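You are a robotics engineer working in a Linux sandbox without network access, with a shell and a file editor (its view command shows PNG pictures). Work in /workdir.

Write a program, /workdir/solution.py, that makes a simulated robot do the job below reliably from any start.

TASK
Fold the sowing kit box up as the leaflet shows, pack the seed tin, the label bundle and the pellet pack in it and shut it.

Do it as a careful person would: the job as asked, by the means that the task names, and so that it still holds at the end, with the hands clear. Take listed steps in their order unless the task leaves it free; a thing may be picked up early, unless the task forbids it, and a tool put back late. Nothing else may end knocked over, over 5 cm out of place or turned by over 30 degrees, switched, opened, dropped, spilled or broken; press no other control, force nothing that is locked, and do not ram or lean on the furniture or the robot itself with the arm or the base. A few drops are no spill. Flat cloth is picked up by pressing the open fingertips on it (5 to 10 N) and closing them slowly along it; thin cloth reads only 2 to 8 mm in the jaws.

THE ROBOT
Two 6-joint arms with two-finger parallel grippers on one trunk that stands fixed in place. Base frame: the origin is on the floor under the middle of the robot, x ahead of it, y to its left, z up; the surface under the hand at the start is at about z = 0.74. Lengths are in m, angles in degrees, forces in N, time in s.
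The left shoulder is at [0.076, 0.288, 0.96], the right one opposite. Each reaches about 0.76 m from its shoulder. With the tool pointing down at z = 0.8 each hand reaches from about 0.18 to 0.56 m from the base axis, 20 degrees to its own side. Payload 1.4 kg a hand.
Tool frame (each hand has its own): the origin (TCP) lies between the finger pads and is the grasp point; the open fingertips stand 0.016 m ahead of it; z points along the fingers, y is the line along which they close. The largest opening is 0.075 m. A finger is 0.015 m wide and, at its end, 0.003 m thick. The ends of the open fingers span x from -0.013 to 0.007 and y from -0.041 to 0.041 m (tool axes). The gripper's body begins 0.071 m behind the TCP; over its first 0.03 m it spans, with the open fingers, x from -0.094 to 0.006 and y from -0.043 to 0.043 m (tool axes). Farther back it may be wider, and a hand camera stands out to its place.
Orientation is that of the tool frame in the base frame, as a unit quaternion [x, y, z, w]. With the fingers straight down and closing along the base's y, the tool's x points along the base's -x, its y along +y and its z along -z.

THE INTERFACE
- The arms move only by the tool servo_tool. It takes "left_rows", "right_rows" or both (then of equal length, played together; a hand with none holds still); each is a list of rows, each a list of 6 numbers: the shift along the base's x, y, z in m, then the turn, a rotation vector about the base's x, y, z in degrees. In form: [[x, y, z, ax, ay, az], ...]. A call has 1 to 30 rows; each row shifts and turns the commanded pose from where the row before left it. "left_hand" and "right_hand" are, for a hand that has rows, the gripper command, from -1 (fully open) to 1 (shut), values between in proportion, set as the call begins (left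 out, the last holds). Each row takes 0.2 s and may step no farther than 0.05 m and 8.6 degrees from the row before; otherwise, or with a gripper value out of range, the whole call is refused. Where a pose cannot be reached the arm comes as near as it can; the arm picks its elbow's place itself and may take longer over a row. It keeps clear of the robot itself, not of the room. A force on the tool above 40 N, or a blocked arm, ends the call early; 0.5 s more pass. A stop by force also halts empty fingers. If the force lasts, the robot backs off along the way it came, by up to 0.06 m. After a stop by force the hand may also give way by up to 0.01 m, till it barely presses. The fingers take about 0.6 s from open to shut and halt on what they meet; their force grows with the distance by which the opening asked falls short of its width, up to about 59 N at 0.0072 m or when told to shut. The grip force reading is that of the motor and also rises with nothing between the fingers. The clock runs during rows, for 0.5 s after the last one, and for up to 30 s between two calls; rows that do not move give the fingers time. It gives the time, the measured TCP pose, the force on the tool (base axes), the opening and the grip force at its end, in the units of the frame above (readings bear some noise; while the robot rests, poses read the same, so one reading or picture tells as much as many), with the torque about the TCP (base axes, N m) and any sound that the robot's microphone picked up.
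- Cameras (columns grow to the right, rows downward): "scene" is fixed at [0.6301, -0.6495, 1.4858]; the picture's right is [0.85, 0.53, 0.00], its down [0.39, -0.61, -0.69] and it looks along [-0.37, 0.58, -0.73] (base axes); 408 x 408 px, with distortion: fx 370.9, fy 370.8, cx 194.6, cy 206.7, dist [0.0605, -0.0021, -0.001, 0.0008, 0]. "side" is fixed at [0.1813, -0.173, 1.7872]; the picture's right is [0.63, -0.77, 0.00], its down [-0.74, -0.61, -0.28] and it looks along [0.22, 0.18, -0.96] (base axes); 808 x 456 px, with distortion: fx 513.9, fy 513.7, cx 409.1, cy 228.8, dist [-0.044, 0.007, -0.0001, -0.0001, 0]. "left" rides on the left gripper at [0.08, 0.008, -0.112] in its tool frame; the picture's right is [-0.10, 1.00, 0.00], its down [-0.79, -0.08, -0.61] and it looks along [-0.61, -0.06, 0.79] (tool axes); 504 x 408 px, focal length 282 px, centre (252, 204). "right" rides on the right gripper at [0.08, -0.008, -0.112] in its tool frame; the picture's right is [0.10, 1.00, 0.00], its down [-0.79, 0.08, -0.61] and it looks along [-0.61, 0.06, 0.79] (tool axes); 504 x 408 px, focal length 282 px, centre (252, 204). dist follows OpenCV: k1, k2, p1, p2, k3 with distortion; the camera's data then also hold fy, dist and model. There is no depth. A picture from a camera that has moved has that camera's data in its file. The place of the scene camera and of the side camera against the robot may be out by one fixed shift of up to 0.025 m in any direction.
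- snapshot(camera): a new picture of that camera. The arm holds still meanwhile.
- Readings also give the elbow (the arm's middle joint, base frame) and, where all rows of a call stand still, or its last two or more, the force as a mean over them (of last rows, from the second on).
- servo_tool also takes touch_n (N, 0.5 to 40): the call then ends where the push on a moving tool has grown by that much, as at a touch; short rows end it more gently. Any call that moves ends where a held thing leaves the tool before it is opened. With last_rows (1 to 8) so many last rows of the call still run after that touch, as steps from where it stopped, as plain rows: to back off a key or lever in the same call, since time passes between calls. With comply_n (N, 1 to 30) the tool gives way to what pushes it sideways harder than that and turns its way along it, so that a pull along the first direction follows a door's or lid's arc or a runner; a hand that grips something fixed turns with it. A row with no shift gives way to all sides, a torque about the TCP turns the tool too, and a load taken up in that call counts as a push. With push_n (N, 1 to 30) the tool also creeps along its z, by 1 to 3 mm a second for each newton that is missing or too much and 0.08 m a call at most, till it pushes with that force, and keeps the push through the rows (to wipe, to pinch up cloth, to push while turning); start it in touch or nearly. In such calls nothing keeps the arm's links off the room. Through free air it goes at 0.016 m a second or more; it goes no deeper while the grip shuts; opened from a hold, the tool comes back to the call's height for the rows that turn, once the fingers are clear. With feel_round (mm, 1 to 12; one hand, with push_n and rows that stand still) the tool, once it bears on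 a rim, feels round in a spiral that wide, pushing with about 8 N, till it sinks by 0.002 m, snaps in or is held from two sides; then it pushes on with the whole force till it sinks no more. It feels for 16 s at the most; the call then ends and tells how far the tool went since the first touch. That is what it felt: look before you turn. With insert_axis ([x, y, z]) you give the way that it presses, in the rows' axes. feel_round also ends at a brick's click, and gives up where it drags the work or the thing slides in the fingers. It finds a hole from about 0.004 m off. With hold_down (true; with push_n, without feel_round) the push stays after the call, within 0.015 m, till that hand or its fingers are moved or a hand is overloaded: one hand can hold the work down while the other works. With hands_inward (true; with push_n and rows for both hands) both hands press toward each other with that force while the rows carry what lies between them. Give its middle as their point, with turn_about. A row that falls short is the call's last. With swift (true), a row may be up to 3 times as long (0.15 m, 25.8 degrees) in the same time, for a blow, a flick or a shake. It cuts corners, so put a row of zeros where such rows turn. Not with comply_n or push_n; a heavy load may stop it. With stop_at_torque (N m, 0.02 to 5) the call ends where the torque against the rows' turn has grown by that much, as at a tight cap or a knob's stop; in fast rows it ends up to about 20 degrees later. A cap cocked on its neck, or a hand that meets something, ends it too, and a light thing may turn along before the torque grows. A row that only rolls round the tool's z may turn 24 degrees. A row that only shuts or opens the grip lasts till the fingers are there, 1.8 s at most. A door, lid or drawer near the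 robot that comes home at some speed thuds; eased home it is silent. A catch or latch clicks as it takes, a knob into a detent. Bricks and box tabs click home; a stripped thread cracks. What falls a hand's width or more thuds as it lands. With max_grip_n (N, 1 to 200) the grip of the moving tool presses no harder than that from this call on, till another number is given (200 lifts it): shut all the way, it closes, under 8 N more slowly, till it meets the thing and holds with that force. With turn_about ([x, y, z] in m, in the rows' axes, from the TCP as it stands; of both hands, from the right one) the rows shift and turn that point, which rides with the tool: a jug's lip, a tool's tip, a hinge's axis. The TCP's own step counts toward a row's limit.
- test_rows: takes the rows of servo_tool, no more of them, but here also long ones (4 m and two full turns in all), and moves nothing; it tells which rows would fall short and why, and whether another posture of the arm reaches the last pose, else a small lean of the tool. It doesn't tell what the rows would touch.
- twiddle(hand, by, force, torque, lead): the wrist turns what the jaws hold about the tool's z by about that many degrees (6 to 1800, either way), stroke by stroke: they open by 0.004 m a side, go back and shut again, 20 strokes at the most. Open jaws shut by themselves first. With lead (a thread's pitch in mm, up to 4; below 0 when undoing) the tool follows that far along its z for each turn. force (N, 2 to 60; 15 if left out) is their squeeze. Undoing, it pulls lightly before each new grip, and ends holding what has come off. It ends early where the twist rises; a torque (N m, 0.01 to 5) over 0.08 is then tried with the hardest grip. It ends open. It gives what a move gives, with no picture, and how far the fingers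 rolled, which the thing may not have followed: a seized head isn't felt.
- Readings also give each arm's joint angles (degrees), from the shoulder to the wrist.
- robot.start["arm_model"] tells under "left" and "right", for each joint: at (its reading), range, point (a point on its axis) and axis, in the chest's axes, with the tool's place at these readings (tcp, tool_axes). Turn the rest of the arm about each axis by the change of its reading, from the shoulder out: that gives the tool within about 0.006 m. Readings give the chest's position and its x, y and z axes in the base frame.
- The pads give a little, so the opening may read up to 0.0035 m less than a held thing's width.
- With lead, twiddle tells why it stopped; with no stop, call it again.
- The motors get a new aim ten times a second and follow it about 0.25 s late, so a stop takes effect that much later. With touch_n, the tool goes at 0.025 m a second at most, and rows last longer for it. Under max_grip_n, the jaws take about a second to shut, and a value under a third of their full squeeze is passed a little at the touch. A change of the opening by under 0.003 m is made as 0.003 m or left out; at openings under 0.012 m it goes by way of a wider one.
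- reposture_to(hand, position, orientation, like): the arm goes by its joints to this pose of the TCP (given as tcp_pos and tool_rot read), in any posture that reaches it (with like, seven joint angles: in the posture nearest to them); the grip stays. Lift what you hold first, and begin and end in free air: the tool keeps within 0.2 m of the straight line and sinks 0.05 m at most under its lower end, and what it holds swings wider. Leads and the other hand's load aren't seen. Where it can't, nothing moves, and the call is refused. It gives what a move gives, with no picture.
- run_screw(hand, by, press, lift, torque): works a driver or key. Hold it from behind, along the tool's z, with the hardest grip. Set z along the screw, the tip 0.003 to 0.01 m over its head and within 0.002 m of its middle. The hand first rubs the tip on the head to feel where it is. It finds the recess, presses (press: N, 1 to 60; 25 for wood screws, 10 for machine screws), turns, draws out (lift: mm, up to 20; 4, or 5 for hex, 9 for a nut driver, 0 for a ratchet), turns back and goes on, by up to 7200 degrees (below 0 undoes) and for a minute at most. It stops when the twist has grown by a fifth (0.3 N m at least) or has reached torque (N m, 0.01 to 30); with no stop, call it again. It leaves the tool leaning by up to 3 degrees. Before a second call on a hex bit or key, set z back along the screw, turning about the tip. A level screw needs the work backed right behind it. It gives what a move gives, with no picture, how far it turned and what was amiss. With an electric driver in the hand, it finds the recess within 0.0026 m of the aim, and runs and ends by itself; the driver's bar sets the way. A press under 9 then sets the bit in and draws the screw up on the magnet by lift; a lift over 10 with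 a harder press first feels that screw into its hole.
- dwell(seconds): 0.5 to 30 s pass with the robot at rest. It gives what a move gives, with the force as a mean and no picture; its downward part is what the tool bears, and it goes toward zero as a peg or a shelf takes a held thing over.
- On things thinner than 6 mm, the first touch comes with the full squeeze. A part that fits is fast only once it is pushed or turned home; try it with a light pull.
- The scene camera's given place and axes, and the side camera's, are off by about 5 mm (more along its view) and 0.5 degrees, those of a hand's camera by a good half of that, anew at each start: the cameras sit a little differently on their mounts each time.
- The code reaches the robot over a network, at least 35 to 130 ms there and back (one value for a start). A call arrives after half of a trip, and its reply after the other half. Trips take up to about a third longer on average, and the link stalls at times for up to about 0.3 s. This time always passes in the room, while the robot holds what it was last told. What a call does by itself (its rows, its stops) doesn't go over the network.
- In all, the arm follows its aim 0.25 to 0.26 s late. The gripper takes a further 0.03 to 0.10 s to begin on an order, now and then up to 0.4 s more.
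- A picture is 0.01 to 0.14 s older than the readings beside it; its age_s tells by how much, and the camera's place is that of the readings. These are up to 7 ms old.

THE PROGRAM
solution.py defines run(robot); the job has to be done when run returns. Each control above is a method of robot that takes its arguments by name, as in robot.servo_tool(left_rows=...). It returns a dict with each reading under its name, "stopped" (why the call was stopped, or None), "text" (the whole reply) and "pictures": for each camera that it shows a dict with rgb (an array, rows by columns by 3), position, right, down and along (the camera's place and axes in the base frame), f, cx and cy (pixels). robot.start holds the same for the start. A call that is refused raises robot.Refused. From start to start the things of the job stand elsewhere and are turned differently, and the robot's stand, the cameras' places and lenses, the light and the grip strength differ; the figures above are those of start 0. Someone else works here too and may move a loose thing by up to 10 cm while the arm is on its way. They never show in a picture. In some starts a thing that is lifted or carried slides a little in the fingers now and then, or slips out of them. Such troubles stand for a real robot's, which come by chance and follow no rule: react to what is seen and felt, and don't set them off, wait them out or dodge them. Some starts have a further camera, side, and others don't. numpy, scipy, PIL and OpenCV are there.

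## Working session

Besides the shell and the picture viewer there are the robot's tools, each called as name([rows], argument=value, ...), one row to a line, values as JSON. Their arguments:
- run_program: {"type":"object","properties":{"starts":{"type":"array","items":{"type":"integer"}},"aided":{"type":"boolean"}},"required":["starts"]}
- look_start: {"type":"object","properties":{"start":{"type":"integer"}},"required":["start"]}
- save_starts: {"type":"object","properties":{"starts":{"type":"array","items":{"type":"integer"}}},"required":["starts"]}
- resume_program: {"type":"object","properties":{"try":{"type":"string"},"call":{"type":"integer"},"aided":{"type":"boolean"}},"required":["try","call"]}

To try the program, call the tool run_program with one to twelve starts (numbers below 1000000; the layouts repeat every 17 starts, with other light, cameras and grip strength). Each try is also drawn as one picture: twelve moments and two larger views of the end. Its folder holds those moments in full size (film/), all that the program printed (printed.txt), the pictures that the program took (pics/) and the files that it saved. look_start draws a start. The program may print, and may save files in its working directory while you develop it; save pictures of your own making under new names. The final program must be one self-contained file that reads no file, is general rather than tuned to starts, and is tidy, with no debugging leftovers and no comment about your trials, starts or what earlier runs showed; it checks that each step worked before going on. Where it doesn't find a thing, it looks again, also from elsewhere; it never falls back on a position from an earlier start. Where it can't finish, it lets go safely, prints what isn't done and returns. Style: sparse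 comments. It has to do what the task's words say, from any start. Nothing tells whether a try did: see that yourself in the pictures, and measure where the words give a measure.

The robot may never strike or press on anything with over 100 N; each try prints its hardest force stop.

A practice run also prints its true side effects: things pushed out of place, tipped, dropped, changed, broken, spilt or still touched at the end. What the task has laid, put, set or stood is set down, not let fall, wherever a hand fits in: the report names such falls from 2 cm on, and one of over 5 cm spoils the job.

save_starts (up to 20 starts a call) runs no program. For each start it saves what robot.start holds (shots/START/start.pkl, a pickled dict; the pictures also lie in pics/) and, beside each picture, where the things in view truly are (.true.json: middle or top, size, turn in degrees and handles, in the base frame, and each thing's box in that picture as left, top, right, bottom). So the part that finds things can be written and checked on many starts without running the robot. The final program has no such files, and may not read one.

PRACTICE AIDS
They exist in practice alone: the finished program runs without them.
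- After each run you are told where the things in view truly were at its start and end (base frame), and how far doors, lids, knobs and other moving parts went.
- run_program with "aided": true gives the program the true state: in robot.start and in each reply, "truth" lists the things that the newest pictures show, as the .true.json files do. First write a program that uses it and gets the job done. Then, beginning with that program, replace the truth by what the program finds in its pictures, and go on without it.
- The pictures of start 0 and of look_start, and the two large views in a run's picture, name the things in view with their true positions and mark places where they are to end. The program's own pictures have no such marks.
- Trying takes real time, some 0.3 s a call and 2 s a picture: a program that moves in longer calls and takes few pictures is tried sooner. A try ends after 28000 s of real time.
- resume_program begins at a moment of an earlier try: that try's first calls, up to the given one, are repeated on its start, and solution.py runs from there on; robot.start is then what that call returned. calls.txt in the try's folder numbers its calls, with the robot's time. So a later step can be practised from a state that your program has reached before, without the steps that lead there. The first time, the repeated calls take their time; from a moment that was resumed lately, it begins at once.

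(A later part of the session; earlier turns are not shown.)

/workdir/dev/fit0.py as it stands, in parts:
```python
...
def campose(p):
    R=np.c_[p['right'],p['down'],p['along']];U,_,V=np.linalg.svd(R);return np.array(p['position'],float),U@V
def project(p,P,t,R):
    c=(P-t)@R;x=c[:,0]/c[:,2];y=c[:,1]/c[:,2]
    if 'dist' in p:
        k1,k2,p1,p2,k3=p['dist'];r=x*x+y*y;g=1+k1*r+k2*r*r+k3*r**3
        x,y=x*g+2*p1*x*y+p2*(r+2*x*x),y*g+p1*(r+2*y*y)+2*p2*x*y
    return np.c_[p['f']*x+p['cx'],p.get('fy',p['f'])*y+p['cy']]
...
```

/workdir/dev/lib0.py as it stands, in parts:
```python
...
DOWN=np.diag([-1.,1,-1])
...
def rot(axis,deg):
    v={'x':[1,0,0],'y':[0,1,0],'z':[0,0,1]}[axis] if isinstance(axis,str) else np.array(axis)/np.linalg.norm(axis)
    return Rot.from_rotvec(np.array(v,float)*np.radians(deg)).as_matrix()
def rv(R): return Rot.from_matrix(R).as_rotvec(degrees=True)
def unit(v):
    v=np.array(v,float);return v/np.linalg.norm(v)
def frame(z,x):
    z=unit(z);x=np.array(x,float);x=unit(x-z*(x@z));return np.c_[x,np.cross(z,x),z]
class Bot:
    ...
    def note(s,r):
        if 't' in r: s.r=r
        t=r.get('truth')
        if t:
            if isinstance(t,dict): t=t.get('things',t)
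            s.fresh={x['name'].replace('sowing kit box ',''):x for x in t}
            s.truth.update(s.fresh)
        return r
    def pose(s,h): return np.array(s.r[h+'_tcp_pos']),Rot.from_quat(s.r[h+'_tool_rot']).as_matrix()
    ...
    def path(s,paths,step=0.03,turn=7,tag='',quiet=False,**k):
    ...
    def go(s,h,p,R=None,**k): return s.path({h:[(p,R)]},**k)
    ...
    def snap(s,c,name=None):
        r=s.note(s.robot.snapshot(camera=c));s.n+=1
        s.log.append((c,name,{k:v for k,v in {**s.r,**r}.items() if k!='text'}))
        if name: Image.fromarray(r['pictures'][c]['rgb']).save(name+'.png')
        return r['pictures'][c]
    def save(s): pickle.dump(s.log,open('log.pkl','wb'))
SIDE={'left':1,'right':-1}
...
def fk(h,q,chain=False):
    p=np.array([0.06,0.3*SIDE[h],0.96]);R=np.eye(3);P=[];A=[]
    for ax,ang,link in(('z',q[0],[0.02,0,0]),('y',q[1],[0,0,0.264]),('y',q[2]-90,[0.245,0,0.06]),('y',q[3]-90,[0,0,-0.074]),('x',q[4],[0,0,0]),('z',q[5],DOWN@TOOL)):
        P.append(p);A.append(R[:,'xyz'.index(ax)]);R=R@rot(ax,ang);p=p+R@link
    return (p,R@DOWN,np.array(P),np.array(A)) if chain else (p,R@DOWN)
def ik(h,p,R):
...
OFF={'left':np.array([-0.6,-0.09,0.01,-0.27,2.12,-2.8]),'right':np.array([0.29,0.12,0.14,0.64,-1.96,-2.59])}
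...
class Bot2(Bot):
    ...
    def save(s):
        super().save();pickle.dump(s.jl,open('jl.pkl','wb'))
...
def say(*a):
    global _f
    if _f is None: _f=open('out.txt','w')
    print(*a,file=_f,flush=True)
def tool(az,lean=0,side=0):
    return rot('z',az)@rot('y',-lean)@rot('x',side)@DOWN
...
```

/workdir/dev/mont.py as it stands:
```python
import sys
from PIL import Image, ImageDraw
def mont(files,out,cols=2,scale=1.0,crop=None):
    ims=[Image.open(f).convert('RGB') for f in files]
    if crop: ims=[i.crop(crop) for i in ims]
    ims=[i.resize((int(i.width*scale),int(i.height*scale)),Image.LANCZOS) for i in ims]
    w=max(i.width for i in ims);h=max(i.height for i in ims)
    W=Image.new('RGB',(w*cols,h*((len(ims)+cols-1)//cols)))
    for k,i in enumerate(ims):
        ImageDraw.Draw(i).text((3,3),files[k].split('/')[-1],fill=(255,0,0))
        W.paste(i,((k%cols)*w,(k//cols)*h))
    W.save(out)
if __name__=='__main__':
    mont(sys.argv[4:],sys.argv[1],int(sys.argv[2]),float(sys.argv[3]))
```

View /workdir/pics/m.png

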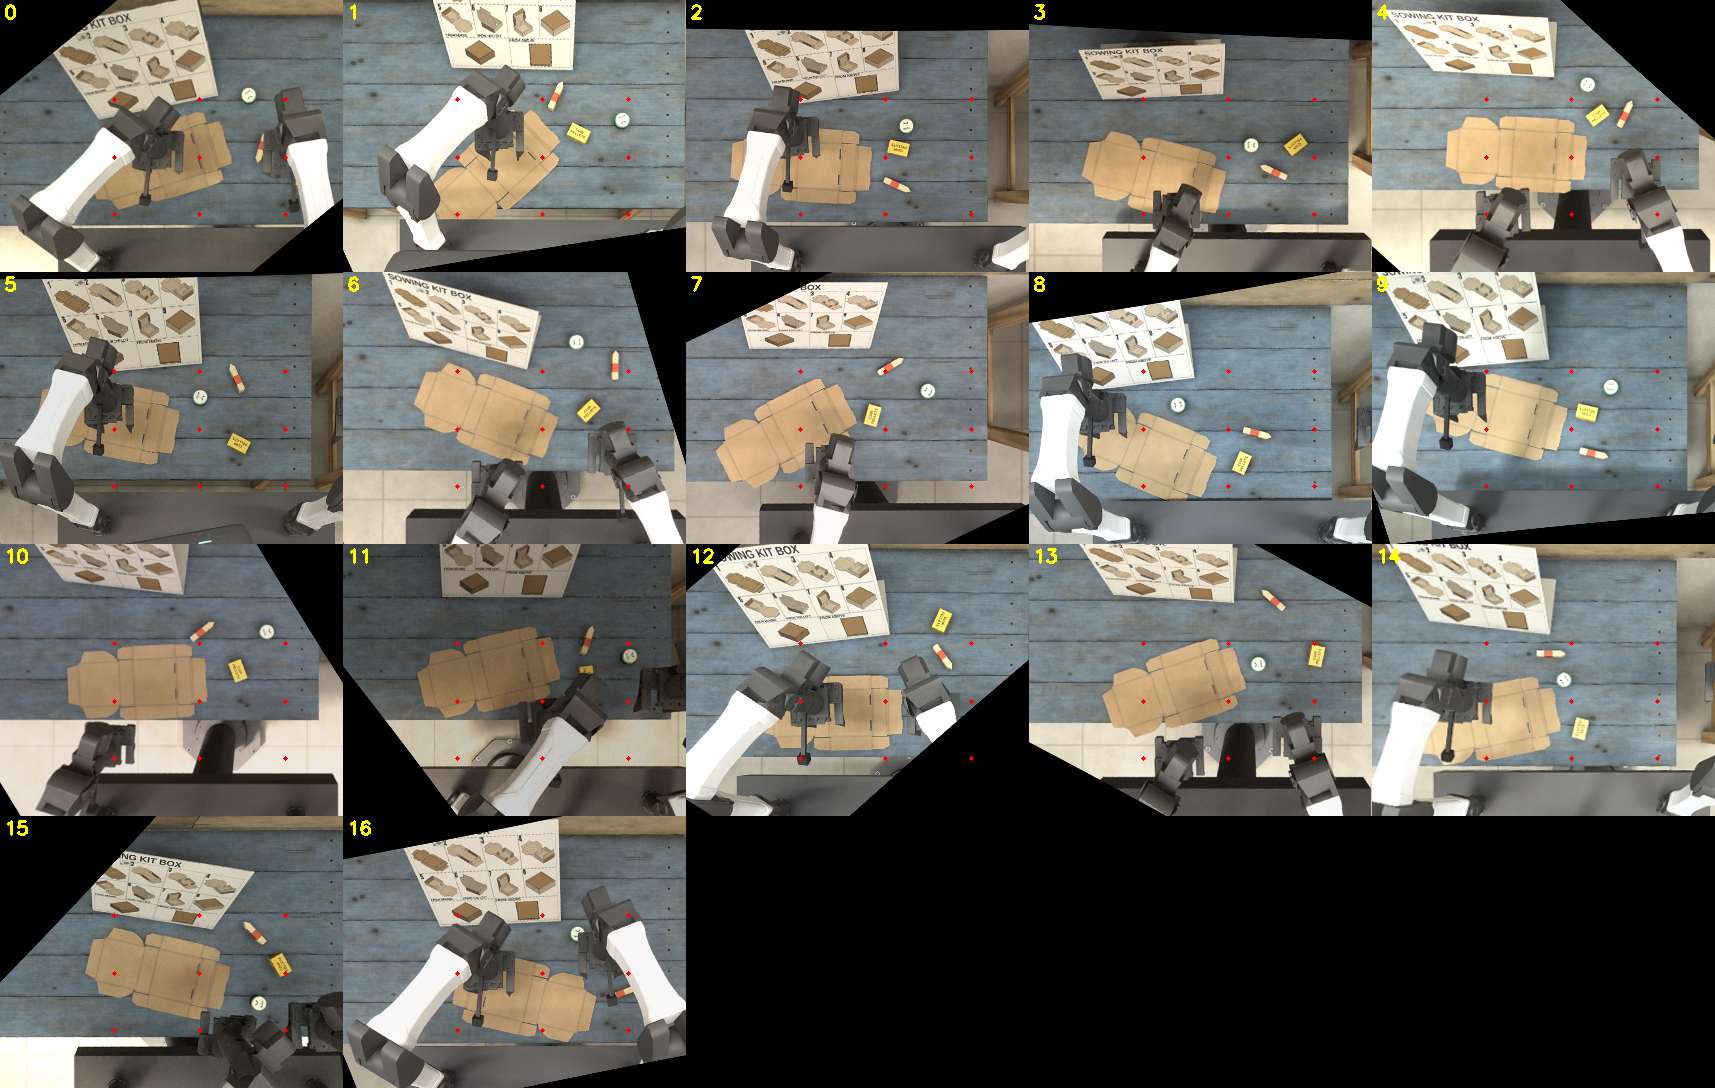

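```bash
cd /workdir; cat > dev/e5.py <<'EOF'
def run(robot):
    b=Bot2(robot)
    def true(h,p,R): return fk(h,ik(h,p,R)[0]-OFF[h])
    cam=np.array([0.0806,-0.0077,-0.1117])
    def view(eye,at):
        d=unit(np.array(at)-eye);x=np.array([0,0,-1.]);x=unit(x-d*(x@d))
        a=np.radians(55);z=np.cos(a)*d+np.sin(a)*x;xx=np.cos(a)*x-np.sin(a)*d
        R=frame(z,xx);return np.array(eye)-R@cam,R
    P=np.array([0.36,0.12,0.84])
    b.go('left',P,DOWN,quiet=True)
    p,R=view([0.33,-0.16,0.97],P+[0,0,0.1]);say(ik('right',p,R))
    p,R=np.array([0.36,-0.17,0.93]),frame([0,0.9,0.1],[0,0,1]);say(ik('right',p,R))
    for q in ([30,-10,130,-30,-60,60],):
        pass
    best=None
    for roll in range(0,360,15):
        for pitch in range(-60,61,10):
            for eye in ([0.36,-0.17,0.95],[0.32,-0.17,0.95],[0.40,-0.17,0.95]):
                d=unit(P+[0,0,0.1]-eye);Rc=frame(d,[0,0,1])@rot('z',roll)
                R=Rc@rot('y',55);p=np.array(eye)-R@cam;q,m=ik('right',p,R)
                if p[2]>0.82 and (best is None or m>best[0]): best=(m,p,R,q)
    say(best)
    r=robot.reposture_to(hand='right',position=list(best[1]),orientation=list(Rot.from_matrix(best[2]).as_quat()));b.note(r);b.cmd['right']=b.pose('right')
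    for k,(az,g) in enumerate(((0,-1),(-90,-1),(-90,1),(60,1),(-135,1))):
        b.go('left',P,tool(az),quiet=True,left_hand=g);b.go('left',P,tool(az),quiet=True)
        b.snap('right','v%d'%k)
    r=robot.test_rows(left_rows=[[0,-0.3,0,0,0,0]]);say(r)
    r=robot.test_rows(left_rows=[[0,-0.03,0,0,0,0]]*3,right_rows=[[0,0.03,0,0,0,0]]*3);say(r)
    r=robot.test_rows(left_rows=[[-0.3,0,0,0,0,0]]);say(r)
    b.save()
EOF
cat dev/lib0.py dev/e5.py > solution.py
```

```text
(no output)
```

run_program(starts=[0], aided=true)

```text
start 0: the program ran to its end; ended at 21 s after 20 calls; force stops 0; side effects: none; picture: runs/015_start0/film.png
truly, at the start (base frame, m): sowing kit box middle [0.406, 0.093, 0.741], turned 16.0 degrees; seed tin middle [0.613, -0.158, 0.75], turned 118.0 degrees; sowing kit box inside top [0.406, 0.094, 0.743], turned 16.0 degrees; label bundle middle [0.431, -0.2, 0.749], turned -17.0 degrees; pellet pack middle [0.342, -0.332, 0.75], turned -178.0 degrees; sowing kit box left side middle [0.305, 0.063, 0.741], turned to -0.0 degrees (shut 90.0, open 0.0); sowing kit box left back ear middle [0.277, 0.159, 0.741], turned to 0.0 degrees (shut 90.0, open 0.0); sowing kit box left front ear middle [0.334, -0.036, 0.741], turned to -0.0 degrees (shut 90.0, open 0.0); sowing kit box back wall middle [0.378, 0.189, 0.741], turned to -0.0 degrees (shut 90.0, open 0.0); sowing kit box front wall middle [0.435, -0.004, 0.741], turned to -0.0 degrees (shut 90.0, open 0.0); sowing kit box wall top middle [0.442, -0.03, 0.741], turned to -0.0 degrees (shut 90.0, open 0.0); sowing kit box inner wall middle [0.45, -0.056, 0.741], turned to 0.0 degrees (shut 90.0, open 0.0); sowing kit box right side middle [0.508, 0.122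, 0.741], turned to -0.0 degrees (shut 90.0, open 0.0); sowing kit box left lid wing middle [0.258, 0.257, 0.741], turned to 0.0 degrees (shut 90.0, open 0.0); sowing kit box lid middle [0.351, 0.281, 0.741], turned to 0.0 degrees (shut 90.0, open 0.0); sowing kit box right back ear middle [0.479, 0.218, 0.741], turned to 0.0 degrees (shut 90.0, open 0.0)
truly, at the end (base frame, m): sowing kit box middle [0.406, 0.093, 0.741], turned 16.0 degrees; seed tin middle [0.613, -0.158, 0.75], turned 118.0 degrees; sowing kit box inside top [0.406, 0.094, 0.743], turned 16.0 degrees; label bundle middle [0.431, -0.2, 0.749], turned -17.0 degrees; pellet pack middle [0.342, -0.332, 0.75], turned -178.0 degrees; sowing kit box back wall middle [0.378, 0.189, 0.741], turned to -0.0 degrees (shut 90.0, open 0.0); sowing kit box left side middle [0.305, 0.063, 0.741], turned to -0.0 degrees (shut 90.0, open 0.0); sowing kit box left back ear middle [0.277, 0.159, 0.741], turned to 0.0 degrees (shut 90.0, open 0.0); sowing kit box left front ear middle [0.334, -0.036, 0.741], turned to -0.0 degrees (shut 90.0, open 0.0); sowing kit box front wall middle [0.435, -0.004, 0.741], turned to -0.0 degrees (shut 90.0, open 0.0); sowing kit box right side middle [0.508, 0.122, 0.741], turned to -0.0 degrees (shut 90.0, open 0.0); sowing kit box right back ear middle [0.479, 0.218, 0.741], turned to 0.0 degrees (shut 90.0, open 0.0); sowing kit box lid middle [0.351, 0.281, 0.741], turned to 0.0 degrees (shut 90.0, open 0.0); sowing kit box left lid wing middle [0.258, 0.257, 0.741], turned to 0.0 degrees (shut 90.0, open 0.0); sowing kit box wall top middle [0.442, -0.03, 0.741], turned to -0.0 degrees (shut 90.0, open 0.0); sowing kit box inner wall middle [0.45, -0.056, 0.741], turned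 to 0.0 degrees (shut 90.0, open 0.0)
truly, parts that move: sowing kit box left side turns from 90 (shut) to 0 (open) degrees: -0 at the start, -0 to -0 on the way, -0 at the end; sowing kit box left back ear turns from 90 (shut) to 0 (open) degrees: 0 at the start, 0 to 0 on the way, 0 at the end; sowing kit box left front ear turns from 90 (shut) to 0 (open) degrees: -0 at the start, -0 to -0 on the way, -0 at the end; sowing kit box back wall turns from 90 (shut) to 0 (open) degrees: -0 at the start, -0 to -0 on the way, -0 at the end; sowing kit box front wall turns from 90 (shut) to 0 (open) degrees: -0 at the start, -0 to -0 on the way, -0 at the end; sowing kit box wall top turns from 90 (shut) to 0 (open) degrees: -0 at the start, -0 to -0 on the way, -0 at the end; sowing kit box inner wall turns from 90 (shut) to 0 (open) degrees: 0 at the start, 0 to 0 on the way, 0 at the end; sowing kit box right side turns from 90 (shut) to 0 (open) degrees: -0 at the start, -0 to -0 on the way, -0 at the end
```

```bash
cd /workdir; cut -c1-900 runs/015_start0/out.txt; python dev/mont.py pics/m.png 3 1 runs/015_start0/v?.png
```

```text
(array([ 39.4359,  13.4821, 106.3528,  38.6412,  19.7935,  40.6499]), np.float64(49.358805441220554))
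(array([ -5.7907,  69.8057, 104.6201, 143.3329,  81.4213,  47.4377]), np.float64(-55.33291182545429))
(np.float64(57.48799262437092), array([ 0.3299, -0.0417,  0.9003]), array([[-0.1145, -0.9906,  0.0745],
       [-0.8304,  0.1366,  0.5402],
       [-0.5453, -0.    , -0.8383]]), array([ 37.9837,  10.0146, 114.458 ,  30.512 ,  22.3272,  39.1496]))
{'stopped': None, 'text': 'left hand would fall short: row 1 (row 1: joint 6 at its end (1 is at the shoulder); short by 0.298 m and 0.0 degrees; no clear posture reaches the last pose from here)', 'left hand would fall short': 'row 1 (row 1: joint 6 at its end (1 is at the shoulder); short by 0.298 m and 0.0 degrees; no clear posture reaches the last pose from here)', 'truth': [{'name': 'sowing kit box', 'centre': [0.406, 0.093, 0.741], 'size': [0.163, 0.153, 0.003], 'yaw': 16.0, 'tilt': 0, 'foot_top_z': [0.74, 0.743]}, {'name': 'seed tin', 'centre': [0.613, -0.158, 0.75], 'size': [0.053, 0.053, 0.02], 'yaw': 118.0, 'tilt': 0, 'foot_top_z': [0.74, 0.76]}, {'name': 'sowing kit box inside', 'top': [0.406, 0.094, 0.743], 'size': [0.136, 0.116], 'yaw': 16.0}, {'name': 'label bundle', 'centre': [0.431, -0.2, 0.749], 'size': [0.1, 0.02, 0.018], 'yaw': -17.0, 'tilt': 0, 'foot_top_z': [0.74, 0.
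{'stopped': None, 'text': 'left hand would fall short: row 1, 2, 3 (row 1: joint 6 at its end (1 is at the shoulder); short by 0.028 m and 0.0 degrees; no clear posture reaches the last pose from here; it does with the tool turned by [-23.0, 20.0, 0.0] degrees about the base axes)', 'left hand would fall short': 'row 1, 2, 3 (row 1: joint 6 at its end (1 is at the shoulder); short by 0.028 m and 0.0 degrees; no clear posture reaches the last pose from here; it does with the tool turned by [-23.0, 20.0, 0.0] degrees about the base axes)', 'truth': [{'name': 'sowing kit box', 'centre': [0.406, 0.093, 0.741], 'size': [0.163, 0.153, 0.003], 'yaw': 16.0, 'tilt': 0, 'foot_top_z': [0.74, 0.743]}, {'name': 'seed tin', 'centre': [0.613, -0.158, 0.75], 'size': [0.053, 0.053, 0.02], 'yaw': 118.0, 'tilt': 0, 'foot_top_z': [0.74, 0.76]}, {'name': 'sowing kit box inside', 'top': [0.406, 0.094, 0.743],
{'stopped': None, 'text': 'left hand would fall short: row 1 (row 1: joint 6 at its end (1 is at the shoulder); short by 0.291 m and 0.0 degrees; no clear posture reaches the last pose from here)', 'left hand would fall short': 'row 1 (row 1: joint 6 at its end (1 is at the shoulder); short by 0.291 m and 0.0 degrees; no clear posture reaches the last pose from here)', 'truth': [{'name': 'sowing kit box', 'centre': [0.406, 0.093, 0.741], 'size': [0.163, 0.153, 0.003], 'yaw': 16.0, 'tilt': 0, 'foot_top_z': [0.74, 0.743]}, {'name': 'seed tin', 'centre': [0.613, -0.158, 0.75], 'size': [0.053, 0.053, 0.02], 'yaw': 118.0, 'tilt': 0, 'foot_top_z': [0.74, 0.76]}, {'name': 'sowing kit box inside', 'top': [0.406, 0.094, 0.743], 'size': [0.136, 0.116], 'yaw': 16.0}, {'name': 'label bundle', 'centre': [0.431, -0.2, 0.749], 'size': [0.1, 0.02, 0.018], 'yaw': -17.0, 'tilt': 0, 'foot_top_z': [0.74, 0.
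```

View /workdir/pics/m.png

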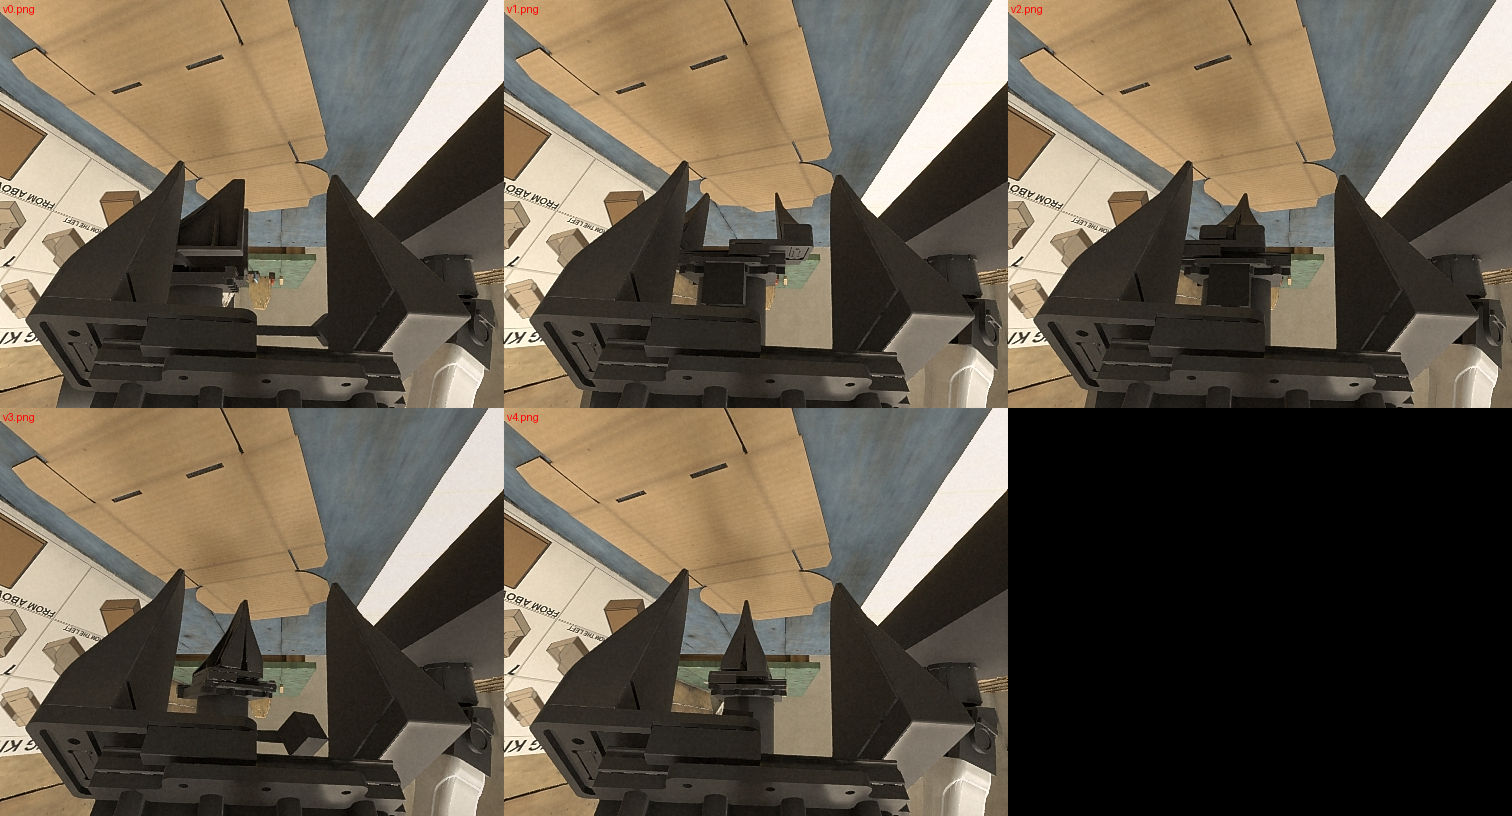

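```bash
cd /workdir; cat > dev/hs.py <<'EOF'
import sys;sys.path.insert(0,'dev')
from fit0 import *
L=pickle.load(open('runs/015_start0/log.pkl','rb'));out=[]
def truepose(h,r):
    p,R=np.array(r[h+'_tcp_pos']),Rot.from_quat(r[h+'_tool_rot']).as_matrix();return (p,R),fk(h,ik(h,p,R)[0]+OFF[h])
for (c,n,r),(ax,other,val) in zip(L,((0,1,None),(1,0,0.0),(1,0,0.0))):
    p=r['pictures'][c];t,R=campose(p);(p0,R0),(p1,R1)=truepose('right',r);t=p1+R1@R0.T@(t-p0);R=R1@R0.T@R
    _,(pl,Rl)=truepose('left',r)
    if val is None: val=0.045*np.sign((Rl.T@(t-pl))[1])
    res=0.0004;us=np.arange(-0.11,0.11,res);zs=np.arange(-0.15,0.03,res);U,Z=np.meshgrid(us,zs);P=np.zeros((U.size,3));P[:,ax]=U.ravel();P[:,other]=val;P[:,2]=Z.ravel()
    uv=project(p,P@Rl.T+pl,t,R)-0.5
    g=(255*(p['rgb']/255.)**0.5).astype('u1')
    o=cv2.remap(g,uv[:,0].reshape(U.shape).astype('f4'),uv[:,1].reshape(U.shape).astype('f4'),cv2.INTER_CUBIC)
    for u in np.arange(-0.1,0.11,0.02):
        for z in np.arange(-0.14,0.03,0.02): cv2.circle(o,(int((u+0.11)/res),int((z+0.15)/res)),2,(255,0,0) if abs(u)<1e-6 or abs(z)<1e-6 else (255,255,0),-1)
    out.append(o);print(n,Rl.T@(t-pl))
Image.fromarray(np.hstack(out)).save('pics/m.png')
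EOF
python dev/hs.py
```

```text
v0 [ 0.0281 -0.2941 -0.118 ]
v1 [-0.2925 -0.0349 -0.1199]
v2 [-0.2922 -0.033  -0.1192]
```

View /workdir/pics/m.png

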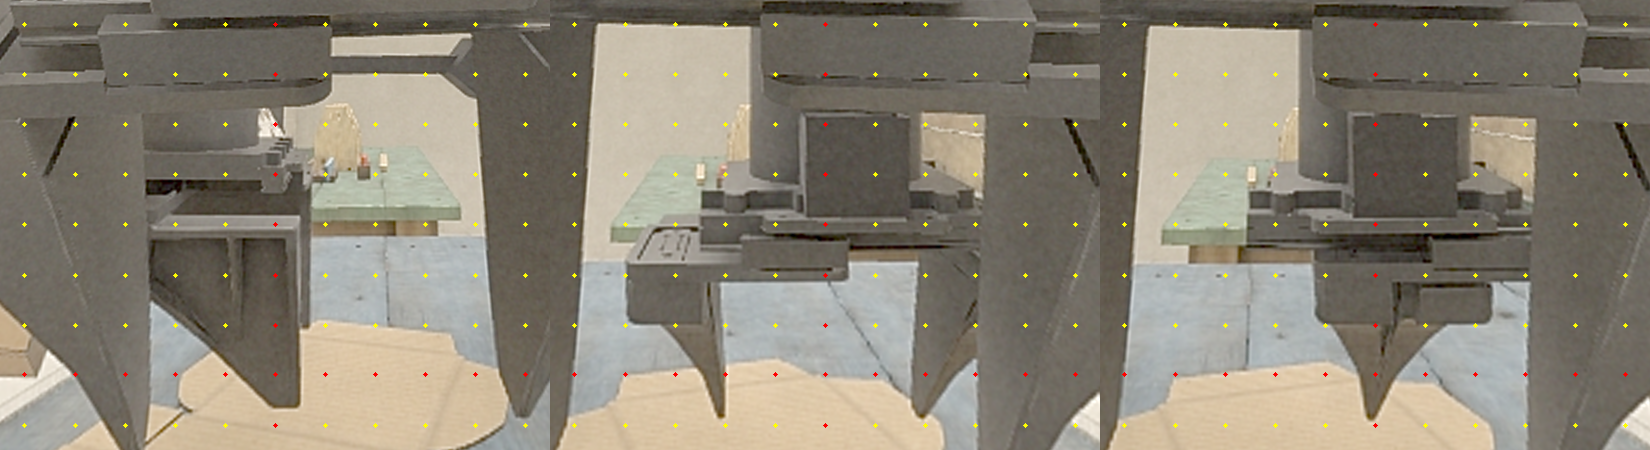

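```bash
cd /workdir; cat > dev/e6.py <<'EOF'
def run(robot):
    b=Bot(robot);rng=np.random.default_rng(0);D=[]
    def rows(h,poses):
        p0,R0=b.pose(h);o=[]
        for p,R in poses:
            o.append([*map(float,p-p0),*map(float,rv(R@R0.T))]);p0,R0=p,R
        return o
    def ori(h,p):
        az=np.degrees(np.arctan2(p[1]-0.3*SIDE[h],p[0]-0.06))
        return rot('z',az)@rot('y',-rng.uniform(-10,45))@rot('x',rng.uniform(-40,40))@rot('z',rng.uniform(-100,100))@DOWN
    while len(D)<220:
        pr=np.array([rng.uniform(.33,.45),rng.uniform(-.06,.04),rng.uniform(.76,.8)]);Rr=ori('right',pr)
        a=np.radians(rng.uniform(20,160));d=np.array([np.cos(a),np.sin(a),rng.uniform(-.2,.5)])
        p1=pr+0.01*d;Rl=ori('left',p1);p0=pr+0.27*d
        if min(ik('right',pr,Rr)[1],*[ik('left',p0+t*(p1-p0),Rl)[1] for t in(0,.3,.6,1)])<6: continue
        L=rows('left',[(np.array([.33,.35,.85]),DOWN),(np.array([.33,.35,.85]),DOWN),(p0,Rl),(p1,Rl)]);Rw=rows('right',[b.pose('right'),(pr,Rr),(pr,Rr),(pr,Rr)])
        try: r=robot.test_rows(left_rows=L,right_rows=Rw)
        except robot.Refused as e: say(e);continue
        D.append(('arm',pr,Rr,p0,p1,Rl,r['text']))
    while len(D)<300:
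        p0=np.array([.42,rng.uniform(-.05,.5),rng.uniform(.76,.9)]);p1=p0-[.3,0,0];Rl=ori('left',p0-[.15,0,0])
        if min(ik('left',p0+t*(p1-p0),Rl)[1] for t in(0,.3,.6))<6: continue
        L=rows('left',[(p0,Rl),(p1,Rl)]);Rw=rows('right',[(np.array([.2,-.55,.9]),DOWN)]*2)
        try: r=robot.test_rows(left_rows=L,right_rows=Rw)
        except robot.Refused as e: say(e);continue
        D.append(('body',None,None,p0,p1,Rl,r['text']))
    pickle.dump(D,open('D.pkl','wb'))
EOF
cat dev/lib0.py dev/e6.py > solution.py
```

```text
(no output)
```

run_program(starts=[0])

```text
start 0: the program ran to its end; ended at 39 s after 300 calls; force stops 0; side effects: none; picture: runs/016_start0/film.png
truly, at the start (base frame, m): sowing kit box middle [0.406, 0.093, 0.741], turned 16.0 degrees; seed tin middle [0.613, -0.158, 0.75], turned 118.0 degrees; sowing kit box inside top [0.406, 0.094, 0.743], turned 16.0 degrees; label bundle middle [0.431, -0.2, 0.749], turned -17.0 degrees; pellet pack middle [0.342, -0.332, 0.75], turned -178.0 degrees; sowing kit box left side middle [0.305, 0.063, 0.741], turned to -0.0 degrees (shut 90.0, open 0.0); sowing kit box left back ear middle [0.277, 0.159, 0.741], turned to 0.0 degrees (shut 90.0, open 0.0); sowing kit box left front ear middle [0.334, -0.036, 0.741], turned to -0.0 degrees (shut 90.0, open 0.0); sowing kit box back wall middle [0.378, 0.189, 0.741], turned to -0.0 degrees (shut 90.0, open 0.0); sowing kit box front wall middle [0.435, -0.004, 0.741], turned to -0.0 degrees (shut 90.0, open 0.0); sowing kit box wall top middle [0.442, -0.03, 0.741], turned to -0.0 degrees (shut 90.0, open 0.0); sowing kit box inner wall middle [0.45, -0.056, 0.741], turned to 0.0 degrees (shut 90.0, open 0.0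); sowing kit box right side middle [0.508, 0.122, 0.741], turned to -0.0 degrees (shut 90.0, open 0.0); sowing kit box left lid wing middle [0.258, 0.257, 0.741], turned to 0.0 degrees (shut 90.0, open 0.0); sowing kit box lid middle [0.351, 0.281, 0.741], turned to 0.0 degrees (shut 90.0, open 0.0); sowing kit box right back ear middle [0.479, 0.218, 0.741], turned to 0.0 degrees (shut 90.0, open 0.0)
truly, at the end (base frame, m): sowing kit box middle [0.406, 0.093, 0.741], turned 16.0 degrees; seed tin middle [0.613, -0.158, 0.75], turned 118.0 degrees; sowing kit box inside top [0.406, 0.094, 0.743], turned 16.0 degrees; label bundle middle [0.431, -0.2, 0.749], turned -17.0 degrees; pellet pack middle [0.342, -0.332, 0.75], turned -178.0 degrees; sowing kit box left side middle [0.305, 0.063, 0.741], turned to -0.0 degrees (shut 90.0, open 0.0); sowing kit box left back ear middle [0.277, 0.159, 0.741], turned to 0.0 degrees (shut 90.0, open 0.0); sowing kit box left front ear middle [0.334, -0.036, 0.741], turned to -0.0 degrees (shut 90.0, open 0.0); sowing kit box back wall middle [0.378, 0.189, 0.741], turned to -0.0 degrees (shut 90.0, open 0.0); sowing kit box front wall middle [0.435, -0.004, 0.741], turned to -0.0 degrees (shut 90.0, open 0.0); sowing kit box wall top middle [0.442, -0.03, 0.741], turned to -0.0 degrees (shut 90.0, open 0.0); sowing kit box inner wall middle [0.45, -0.056, 0.741], turned to 0.0 degrees (shut 90.0, open 0.0); sowing kit box right side middle [0.508, 0.122, 0.741], turned to -0.0 degrees (shut 90.0, open 0.0); sowing kit box left lid wing middle [0.258, 0.257, 0.741], turned to 0.0 degrees (shut 90.0, open 0.0); sowing kit box lid middle [0.351, 0.281, 0.741], turned to 0.0 degrees (shut 90.0, open 0.0); sowing kit box right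 back ear middle [0.479, 0.218, 0.741], turned to 0.0 degrees (shut 90.0, open 0.0)
truly, parts that move: sowing kit box left side turns from 90 (shut) to 0 (open) degrees: -0 at the start, -0 to -0 on the way, -0 at the end; sowing kit box left back ear turns from 90 (shut) to 0 (open) degrees: 0 at the start, 0 to 0 on the way, 0 at the end; sowing kit box left front ear turns from 90 (shut) to 0 (open) degrees: -0 at the start, -0 to -0 on the way, -0 at the end; sowing kit box back wall turns from 90 (shut) to 0 (open) degrees: -0 at the start, -0 to -0 on the way, -0 at the end; sowing kit box front wall turns from 90 (shut) to 0 (open) degrees: -0 at the start, -0 to -0 on the way, -0 at the end; sowing kit box wall top turns from 90 (shut) to 0 (open) degrees: -0 at the start, -0 to -0 on the way, -0 at the end; sowing kit box inner wall turns from 90 (shut) to 0 (open) degrees: 0 at the start, 0 to 0 on the way, 0 at the end; sowing kit box right side turns from 90 (shut) to 0 (open) degrees: -0 at the start, -0 to -0 on the way, -0 at the end
```

```bash
cd /workdir; python - <<'EOF'
import pickle
D=pickle.load(open('runs/016_start0/D.pkl','rb'))
for d in D[:6]+D[-5:]: print(d[-1][:260].replace('\n',' | '))
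EOF
```

```text
left hand would fall short: row 4 (row 4: the arm would meet the other arm; short by 0.058 m and 0.0 degrees; another posture of the arm reaches the last pose)
every row is in reach
left hand would fall short: row 4 (row 4: the arm would meet the other arm; short by 0.105 m and 0.0 degrees; another posture of the arm reaches the last pose)
left hand would fall short: row 3, 4 (row 3: the arm would meet the robot's body; short by 0.044 m and 22.0 degrees; another posture of the arm reaches the last pose)
left hand would fall short: row 4 (row 4: the arm would meet the other arm; short by 0.055 m and 0.0 degrees; another posture of the arm reaches the last pose)
left hand would fall short: row 4 (row 4: the arm would meet the other arm; short by 0.175 m and 0.0 degrees; another posture of the arm reaches the last pose)
left hand would fall short: row 2 (row 2: the arm would meet the robot's body; short by 0.075 m and 0.0 degrees; no clear posture reaches the last pose from here; it does with the tool turned by [-28.0, -10.0, 0.0] degrees about the base axes)
left hand would fall short: row 2 (row 2: the arm would meet the robot's body; short by 0.091 m and 0.0 degrees; no clear posture reaches the last pose from here)
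left hand would fall short: row 2 (row 2: the arm would meet the robot's body; short by 0.053 m and 0.0 degrees; no clear posture reaches the last pose from here)
left hand would fall short: row 2 (row 2: the arm would meet the robot's body; short by 0.085 m and 0.0 degrees; no clear posture reaches the last pose from here)
left hand would fall short: row 2 (row 2: the arm would meet the robot's body; short by 0.156 m and 0.0 degrees; no clear posture reaches the last pose from here)
```

```bash
cd /workdir; mkdir -p src; cat > src/a_kin.py <<'EOF'
import itertools

import cv2
import numpy as np
from scipy.ndimage import gaussian_filter, map_coordinates
from scipy.optimize import least_squares
from scipy.spatial.transform import Rotation as Rot

HANDS = ('left', 'right')
SIDE = {'left': 1, 'right': -1}
OTHER = {'left': 'right', 'right': 'left'}
EX, EY, EZ = np.eye(3)
DOWN = np.diag([-1.0, 1.0, -1.0])
TABLE = 0.74
TIP = 0.016
WIDE = 0.075
WRIST = np.array([0.044, 0.0, 0.1663])
LIMITS = np.array([[-148, 148], [-88, 118], [2, 175], [-88, 88], [-88, 88], [-118, 118]])
STIFFNESS = np.array([80.0, 80.0, 80.0, 10.0, 10.0, 10.0])


def vec(*v):
    return np.array(v, float)


def unit(v):
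    v = np.asarray(v, float)
    return v / np.linalg.norm(v, axis=-1, keepdims=True)


def sind(a):
    return np.sin(np.radians(a))


def cosd(a):
    return np.cos(np.radians(a))


def wrap(a, period=360):
    return (a + period / 2) % period - period / 2


def rot(axis, deg):
    x, y, z = axis
    k = np.array([[0, -z, y], [z, 0, -x], [-y, x, 0]], float)
    a = np.asarray(deg, float)[..., None, None]
    return np.eye(3) + sind(a) * k + (1 - cosd(a)) * (k @ k)


def rotvec(R):
    return Rot.from_matrix(R).as_rotvec(degrees=True)


def apply(R, v):
    return (R @ np.asarray(v, float)[..., None])[..., 0]


def shoulder(hand):
    return vec(0.06, 0.3 * SIDE[hand], 0.96)


def chain(hand, q):
    """Tool position and axes, joint points and joint axes for joint angles q (..., 6)."""
    q = np.asarray(q, float)
    p = np.broadcast_to(shoulder(hand), q.shape[:-1] + (3,))
    R = np.eye(3)
    points, axes = [], []
    links = ((EZ, 0, (0.02, 0, 0)), (EY, 0, (0, 0, 0.264)), (EY, -90, (0.245, 0, 0.06)),
             (EY, -90, (0, 0, -0.074)), (EX, 0, (0, 0, 0)), (EZ, 0, DOWN @ WRIST))
    for i, (axis, zero, link) in enumerate(links):
        R = R @ rot(axis, q[..., i] + zero)
        points.append(p)
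        axes.append(R @ axis)
        p = p + R @ np.array(link, float)
    return p, R @ DOWN, np.stack(points, -2), np.stack(axes, -2)


def fk(hand, q):
    return chain(hand, q)[:2]


def ik(hand, p, R):
    """Joint angles for a tool pose, and how far (degrees) they stay from their limits."""
    w = p - R @ WRIST - shoulder(hand)
    turn = np.degrees(np.arctan2(w[..., 1], w[..., 0]))
    M = rot(EZ, -turn) @ R @ DOWN
    pitch = np.degrees(np.arctan2(M[..., 0, 2], M[..., 2, 2]))
    lean = np.degrees(np.arcsin(np.clip(-M[..., 1, 2], -1, 1)))
    roll = np.degrees(np.arctan2(M[..., 1, 0], M[..., 1, 1]))
    r = np.hypot(w[..., 0], w[..., 1]) - 0.02 + 0.074 * sind(pitch)
    z = w[..., 2] + 0.074 * cosd(pitch)
    upper, fore, d = 0.264, np.hypot(0.245, 0.06), np.hypot(r, z)
    bend = np.arccos(np.clip((d * d - upper ** 2 - fore ** 2) / (2 * upper * fore), -1, 1))
    lift = np.degrees(np.arctan2(r, z) - np.arctan2(fore * np.sin(bend), upper + fore * np.cos(bend)))
    elbow = np.degrees(bend + np.arctan2(0.06, 0.245))
    q = np.stack([turn, lift, elbow, pitch + 180 - lift - elbow, lean, roll], -1)
    room = np.minimum(q - LIMITS[:, 0], LIMITS[:, 1] - q).min(-1)
    return q, np.minimum(room, (upper + fore - d) * 500)


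def jacobian(hand, q, point):
    p, R, points, axes = chain(hand, q)
    return np.cross(axes, p + R @ point - points).T


def hand_spheres(hand, width):
    rows = [(-0.044, 0, -0.10, 0.032), (-0.044, 0, -0.135, 0.032), (-0.044, 0, -0.166, 0.035),
            (-0.078, 0, -0.092, 0.022), (0.085, 0.008 * SIDE[hand], -0.118, 0.026), (0.03, 0, -0.125, 0.012)]
    for s in (-1, 1):
        y = s * width / 2
        rows += [(0.001, y + s * 0.002, 0.010, 0.007), (-0.005, y + s * 0.005, -0.008, 0.013),
                 (-0.008, y + s * 0.012, -0.038, 0.018), (-0.035, y + s * 0.012, -0.042, 0.02),
                 (-0.015, s * 0.03, -0.072, 0.022), (-0.06, s * 0.03, -0.072, 0.022)]
    return np.array(rows)


def arm_spheres(hand, q, width):
    """Spheres (..., n, 4) that wrap the hand and the forearm."""
    p, R, joints, _ = chain(hand, q)
    s = hand_spheres(hand, width)
    t = vec(0, 0.2, 0.4, 0.6, 0.8, 1)[:, None]
    centres = np.concatenate([p[..., None, :] + s[:, :3] @ np.swapaxes(R, -1, -2),
                              joints[..., 3:4, :] * (1 - t) + joints[..., 2:3, :] * t], -2)
    radii = np.r_[s[:, 3], 0.045, [0.04] * 5]
    return np.concatenate([centres, np.broadcast_to(radii[:, None], centres.shape[:-1] + (1,))], -1)


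def sphere_gap(a, b):
    d = np.linalg.norm(a[..., :, None, :3] - b[..., None, :, :3], axis=-1)
    return (d - a[..., :, None, 3] - b[..., None, :, 3]).min((-1, -2))
EOF
cat > dev/col.py <<'EOF'
exec(open('/workdir/src/a_kin.py').read())
import pickle,re
np.set_printoptions(precision=3,suppress=True,linewidth=170)
D=pickle.load(open('/workdir/runs/016_start0/D.pkl','rb'))
G=[];B=[]
for kind,pr,Rr,p0,p1,Rl,t in D:
    m=re.search(r'left hand would fall short: row (\d) \(row \d: the arm would meet (.*?); short by ([\d.]+) m',t)
    if 'right hand' in t or not m: continue
    if int(m[1])!=(4 if kind=='arm' else 2): continue
    p=p1+unit(p0-p1)*float(m[3]);a=arm_spheres('left',ik('left',p,Rl)[0],0.075)
    if 'other' in m[2]:
        b=arm_spheres('right',ik('right',pr,Rr)[0],0.075)
        d=np.linalg.norm(a[:,None,:3]-b[None,:,:3],axis=-1)-a[:,None,3]-b[None,:,3];i,j=np.unravel_index(d.argmin(),d.shape);G.append((d.min(),i,j))
    else:
        k=(a[:-5,0]-a[:-5,3]).argmin();B.append((k,*a[k,:3],a[k,0]-a[k,3]))
G=np.array(G);print(len(G),np.percentile(G[:,0],[0,5,25,50,75,95,100]))
for k in range(24):
    s=G[(G[:,1]==k)|(G[:,2]==k),0]
    if len(s): print(k,len(s),np.percentile(s,[0,50,100]))
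B=np.array(B);print(B[np.argsort(B[:,2])][::2])
EOF
python dev/col.py
```

```text
117 [-0.04  -0.032 -0.017  0.001  0.028  0.063  0.091]
0 2 [-0.04 -0.03 -0.02]
1 7 [-0.019 -0.011  0.022]
2 12 [0.005 0.047 0.091]
3 30 [-0.034  0.009  0.075]
4 23 [-0.04  -0.011  0.084]
5 1 [-0.019 -0.019 -0.019]
6 3 [-0.005  0.039  0.043]
7 3 [-0.011 -0.005  0.039]
8 12 [-0.033 -0.001  0.084]
9 32 [-0.037 -0.01   0.075]
10 7 [-0.037 -0.017 -0.003]
11 26 [-0.034 -0.003  0.091]
13 2 [-0.027 -0.007  0.012]
14 9 [-0.032  0.002  0.043]
15 11 [-0.028 -0.011  0.015]
16 9 [-0.026 -0.008  0.061]
17 15 [-0.032  0.001  0.071]
18 11 [0.01  0.039 0.063]
19 2 [0.01  0.024 0.039]
[[ 4.     0.14  -0.086  0.873  0.114]
 [18.     0.171 -0.023  0.951  0.126]
 [ 8.     0.173 -0.004  0.822  0.155]
 [18.     0.168  0.006  1.077  0.123]
 [18.     0.187  0.014  0.999  0.142]
 [18.     0.161  0.022  1.086  0.116]
 [ 8.     0.1    0.028  0.927  0.082]
 [ 4.     0.069  0.037  0.904  0.043]
 [ 4.     0.131  0.051  0.989  0.105]
 [18.     0.154  0.064  1.031  0.109]
 [18.     0.064  0.065  1.069  0.019]
 [ 4.     0.053  0.084  0.961  0.027]
 [ 8.     0.152  0.098  0.914  0.134]
 [ 4.     0.074  0.137  0.921  0.048]
 [18.     0.131  0.168  1.055  0.086]
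 [ 4.     0.185  0.181  0.854  0.159]
 [ 9.     0.092  0.183  0.892  0.072]
 [18.     0.146  0.185  1.031  0.101]
 [ 4.     0.184  0.216  0.821  0.158]
 [18.     0.146  0.232  1.087  0.101]
 [ 4.     0.181  0.247  0.866  0.155]
 [18.     0.169  0.25   1.087  0.124]
 [ 4.     0.115  0.276  0.902  0.089]
 [ 9.     0.18   0.289  0.821  0.16 ]
 [ 4.     0.121  0.296  0.893  0.095]
 [18.     0.075  0.304  1.091  0.03 ]
 [ 4.     0.138  0.311  0.995  0.112]
 [ 4.     0.127  0.34   0.926  0.101]
 [ 4.     0.117  0.35   0.892  0.091]
 [ 4.     0.183  0.354  0.853  0.157]
 [ 4.     0.099  0.374  0.901  0.073]
 [ 4.     0.105  0.386  0.987  0.079]
 [ 4.     0.17   0.409  0.949  0.144]
 [ 4.     0.167  0.425  0.986  0.141]
 [ 4.     0.034  0.47   0.924  0.008]
 [ 4.     0.073  0.474  0.85   0.047]
 [15.     0.174  0.48   0.82   0.154]
 [ 4.     0.113  0.549  0.84   0.087]]
```

```bash
cd /workdir; cat > dev/col.py <<'EOF'
exec(open('/workdir/src/a_kin.py').read())
import pickle,re
np.set_printoptions(precision=3,suppress=True,linewidth=170)
D=pickle.load(open('/workdir/runs/016_start0/D.pkl','rb'))
G=[];B=[];S=[]
t=np.linspace(0,1,21)[:,None]
def segs(h,p,R):
    p,R,J,_=chain(h,ik(h,p,R)[0]);return dict(wt=J[4]*(1-t)+p*t,ax=p+R@vec(0,0,-.166)*(1-t),wa=J[4]+R@vec(0,0,.166)*t,l4=J[3]*(1-t)+J[4]*t,fa=J[2]*(1-t)+J[3]*t)
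def dist(a,b): 
    d=np.linalg.norm(a[:,None]-b[None],axis=-1);i,j=np.unravel_index(d.argmin(),d.shape);return d.min(),i,j
for kind,pr,Rr,p0,p1,Rl,tx in D:
    m=re.search(r'left hand would fall short: row (\d) \(row \d: the arm would meet (.*?); short by ([\d.]+) m',tx)
    if 'right hand' in tx or not m: continue
    if int(m[1])!=(4 if kind=='arm' else 2): continue
    p=p1+unit(p0-p1)*float(m[3]);a=segs('left',p,Rl)
    if 'other' in m[2]:
        b=segs('right',pr,Rr);G.append([*dist(a['wt'],b['wt']),dist(a['ax'],b['ax'])[0],dist(a['wa'],b['wa'])[0],dist(a['l4'],b['l4'])[0],float(m[3])])
    else: B.append(np.r_[a['wt'][0],a['wt'][-1],a['l4'][0]])
G=np.array(G);print(np.percentile(G,[0,5,25,50,75,95,100],axis=0))
print(G[np.argsort(G[:,0])][::5]);print(np.sort(G[:,-1]))
print([d[-1][:100] for d in D[:220] if 'every' in d[-1]].__len__())
EOF
python dev/col.py
```

```text
[[ 0.017  0.     0.     0.017  0.006  0.097  0.006]
 [ 0.044  0.     0.     0.044  0.032  0.116  0.034]
 [ 0.082  5.     0.     0.083  0.071  0.129  0.075]
 [ 0.115 18.    16.     0.115  0.102  0.14   0.113]
 [ 0.132 20.    20.     0.166  0.13   0.157  0.181]
 [ 0.172 20.    20.     0.208  0.155  0.213  0.253]
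 [ 0.218 20.    20.     0.233  0.226  0.238  0.273]]
[[ 0.017 20.    20.     0.017  0.059  0.138  0.006]
 [ 0.041 18.    20.     0.04   0.09   0.117  0.034]
 [ 0.057 18.    20.     0.058  0.047  0.134  0.049]
 [ 0.065 20.    19.     0.065  0.053  0.097  0.055]
 [ 0.072 20.    20.     0.07   0.084  0.128  0.062]
 [ 0.079 19.    20.     0.079  0.035  0.13   0.069]
 [ 0.085 20.    20.     0.085  0.094  0.228  0.075]
 [ 0.089 18.    19.     0.09   0.065  0.13   0.08 ]
 [ 0.094 20.    16.     0.078  0.117  0.129  0.091]
 [ 0.1   15.    20.     0.107  0.055  0.152  0.098]
 [ 0.111 20.    17.     0.114  0.052  0.138  0.104]
 [ 0.114 19.    20.     0.108  0.105  0.131  0.104]
 [ 0.116 19.    15.     0.122  0.096  0.155  0.112]
 [ 0.124  0.     0.     0.168  0.122  0.104  0.219]
 [ 0.126  0.     7.     0.148  0.135  0.136  0.191]
 [ 0.128  0.     0.     0.162  0.117  0.124  0.151]
 [ 0.13   4.     3.     0.126  0.126  0.132  0.154]
 [ 0.132 15.     0.     0.138  0.154  0.178  0.188]
 [ 0.14  20.     3.     0.172  0.124  0.233  0.193]
 [ 0.142  5.     0.     0.169  0.144  0.124  0.192]
 [ 0.148 20.    17.     0.15   0.178  0.187  0.141]
 [ 0.158 20.     9.     0.172  0.151  0.179  0.175]
 [ 0.171 11.     0.     0.188  0.142  0.175  0.242]
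 [ 0.197 20.     7.     0.215  0.226  0.238  0.215]]
[0.006 0.01  0.015 0.02  0.026 0.034 0.034 0.035 0.042 0.045 0.048 0.049 0.05  0.051 0.053 0.055 0.056 0.058 0.061 0.062 0.062 0.065 0.065 0.066 0.069 0.069 0.069 0.072
 0.074 0.075 0.076 0.078 0.078 0.079 0.079 0.079 0.08  0.08  0.082 0.083 0.084 0.088 0.091 0.094 0.095 0.097 0.098 0.099 0.099 0.102 0.103 0.104 0.104 0.104 0.105 0.105
 0.108 0.112 0.113 0.114 0.116 0.117 0.117 0.118 0.12  0.125 0.132 0.134 0.138 0.139 0.141 0.143 0.144 0.145 0.15  0.15  0.151 0.151 0.153 0.154 0.163 0.163 0.165 0.17
 0.175 0.179 0.18  0.181 0.188 0.191 0.192 0.192 0.193 0.193 0.197 0.198 0.201 0.204 0.206 0.213 0.215 0.219 0.222 0.223 0.224 0.225 0.227 0.232 0.242 0.251 0.253 0.253
 0.255 0.258 0.259 0.263 0.273]
38
```

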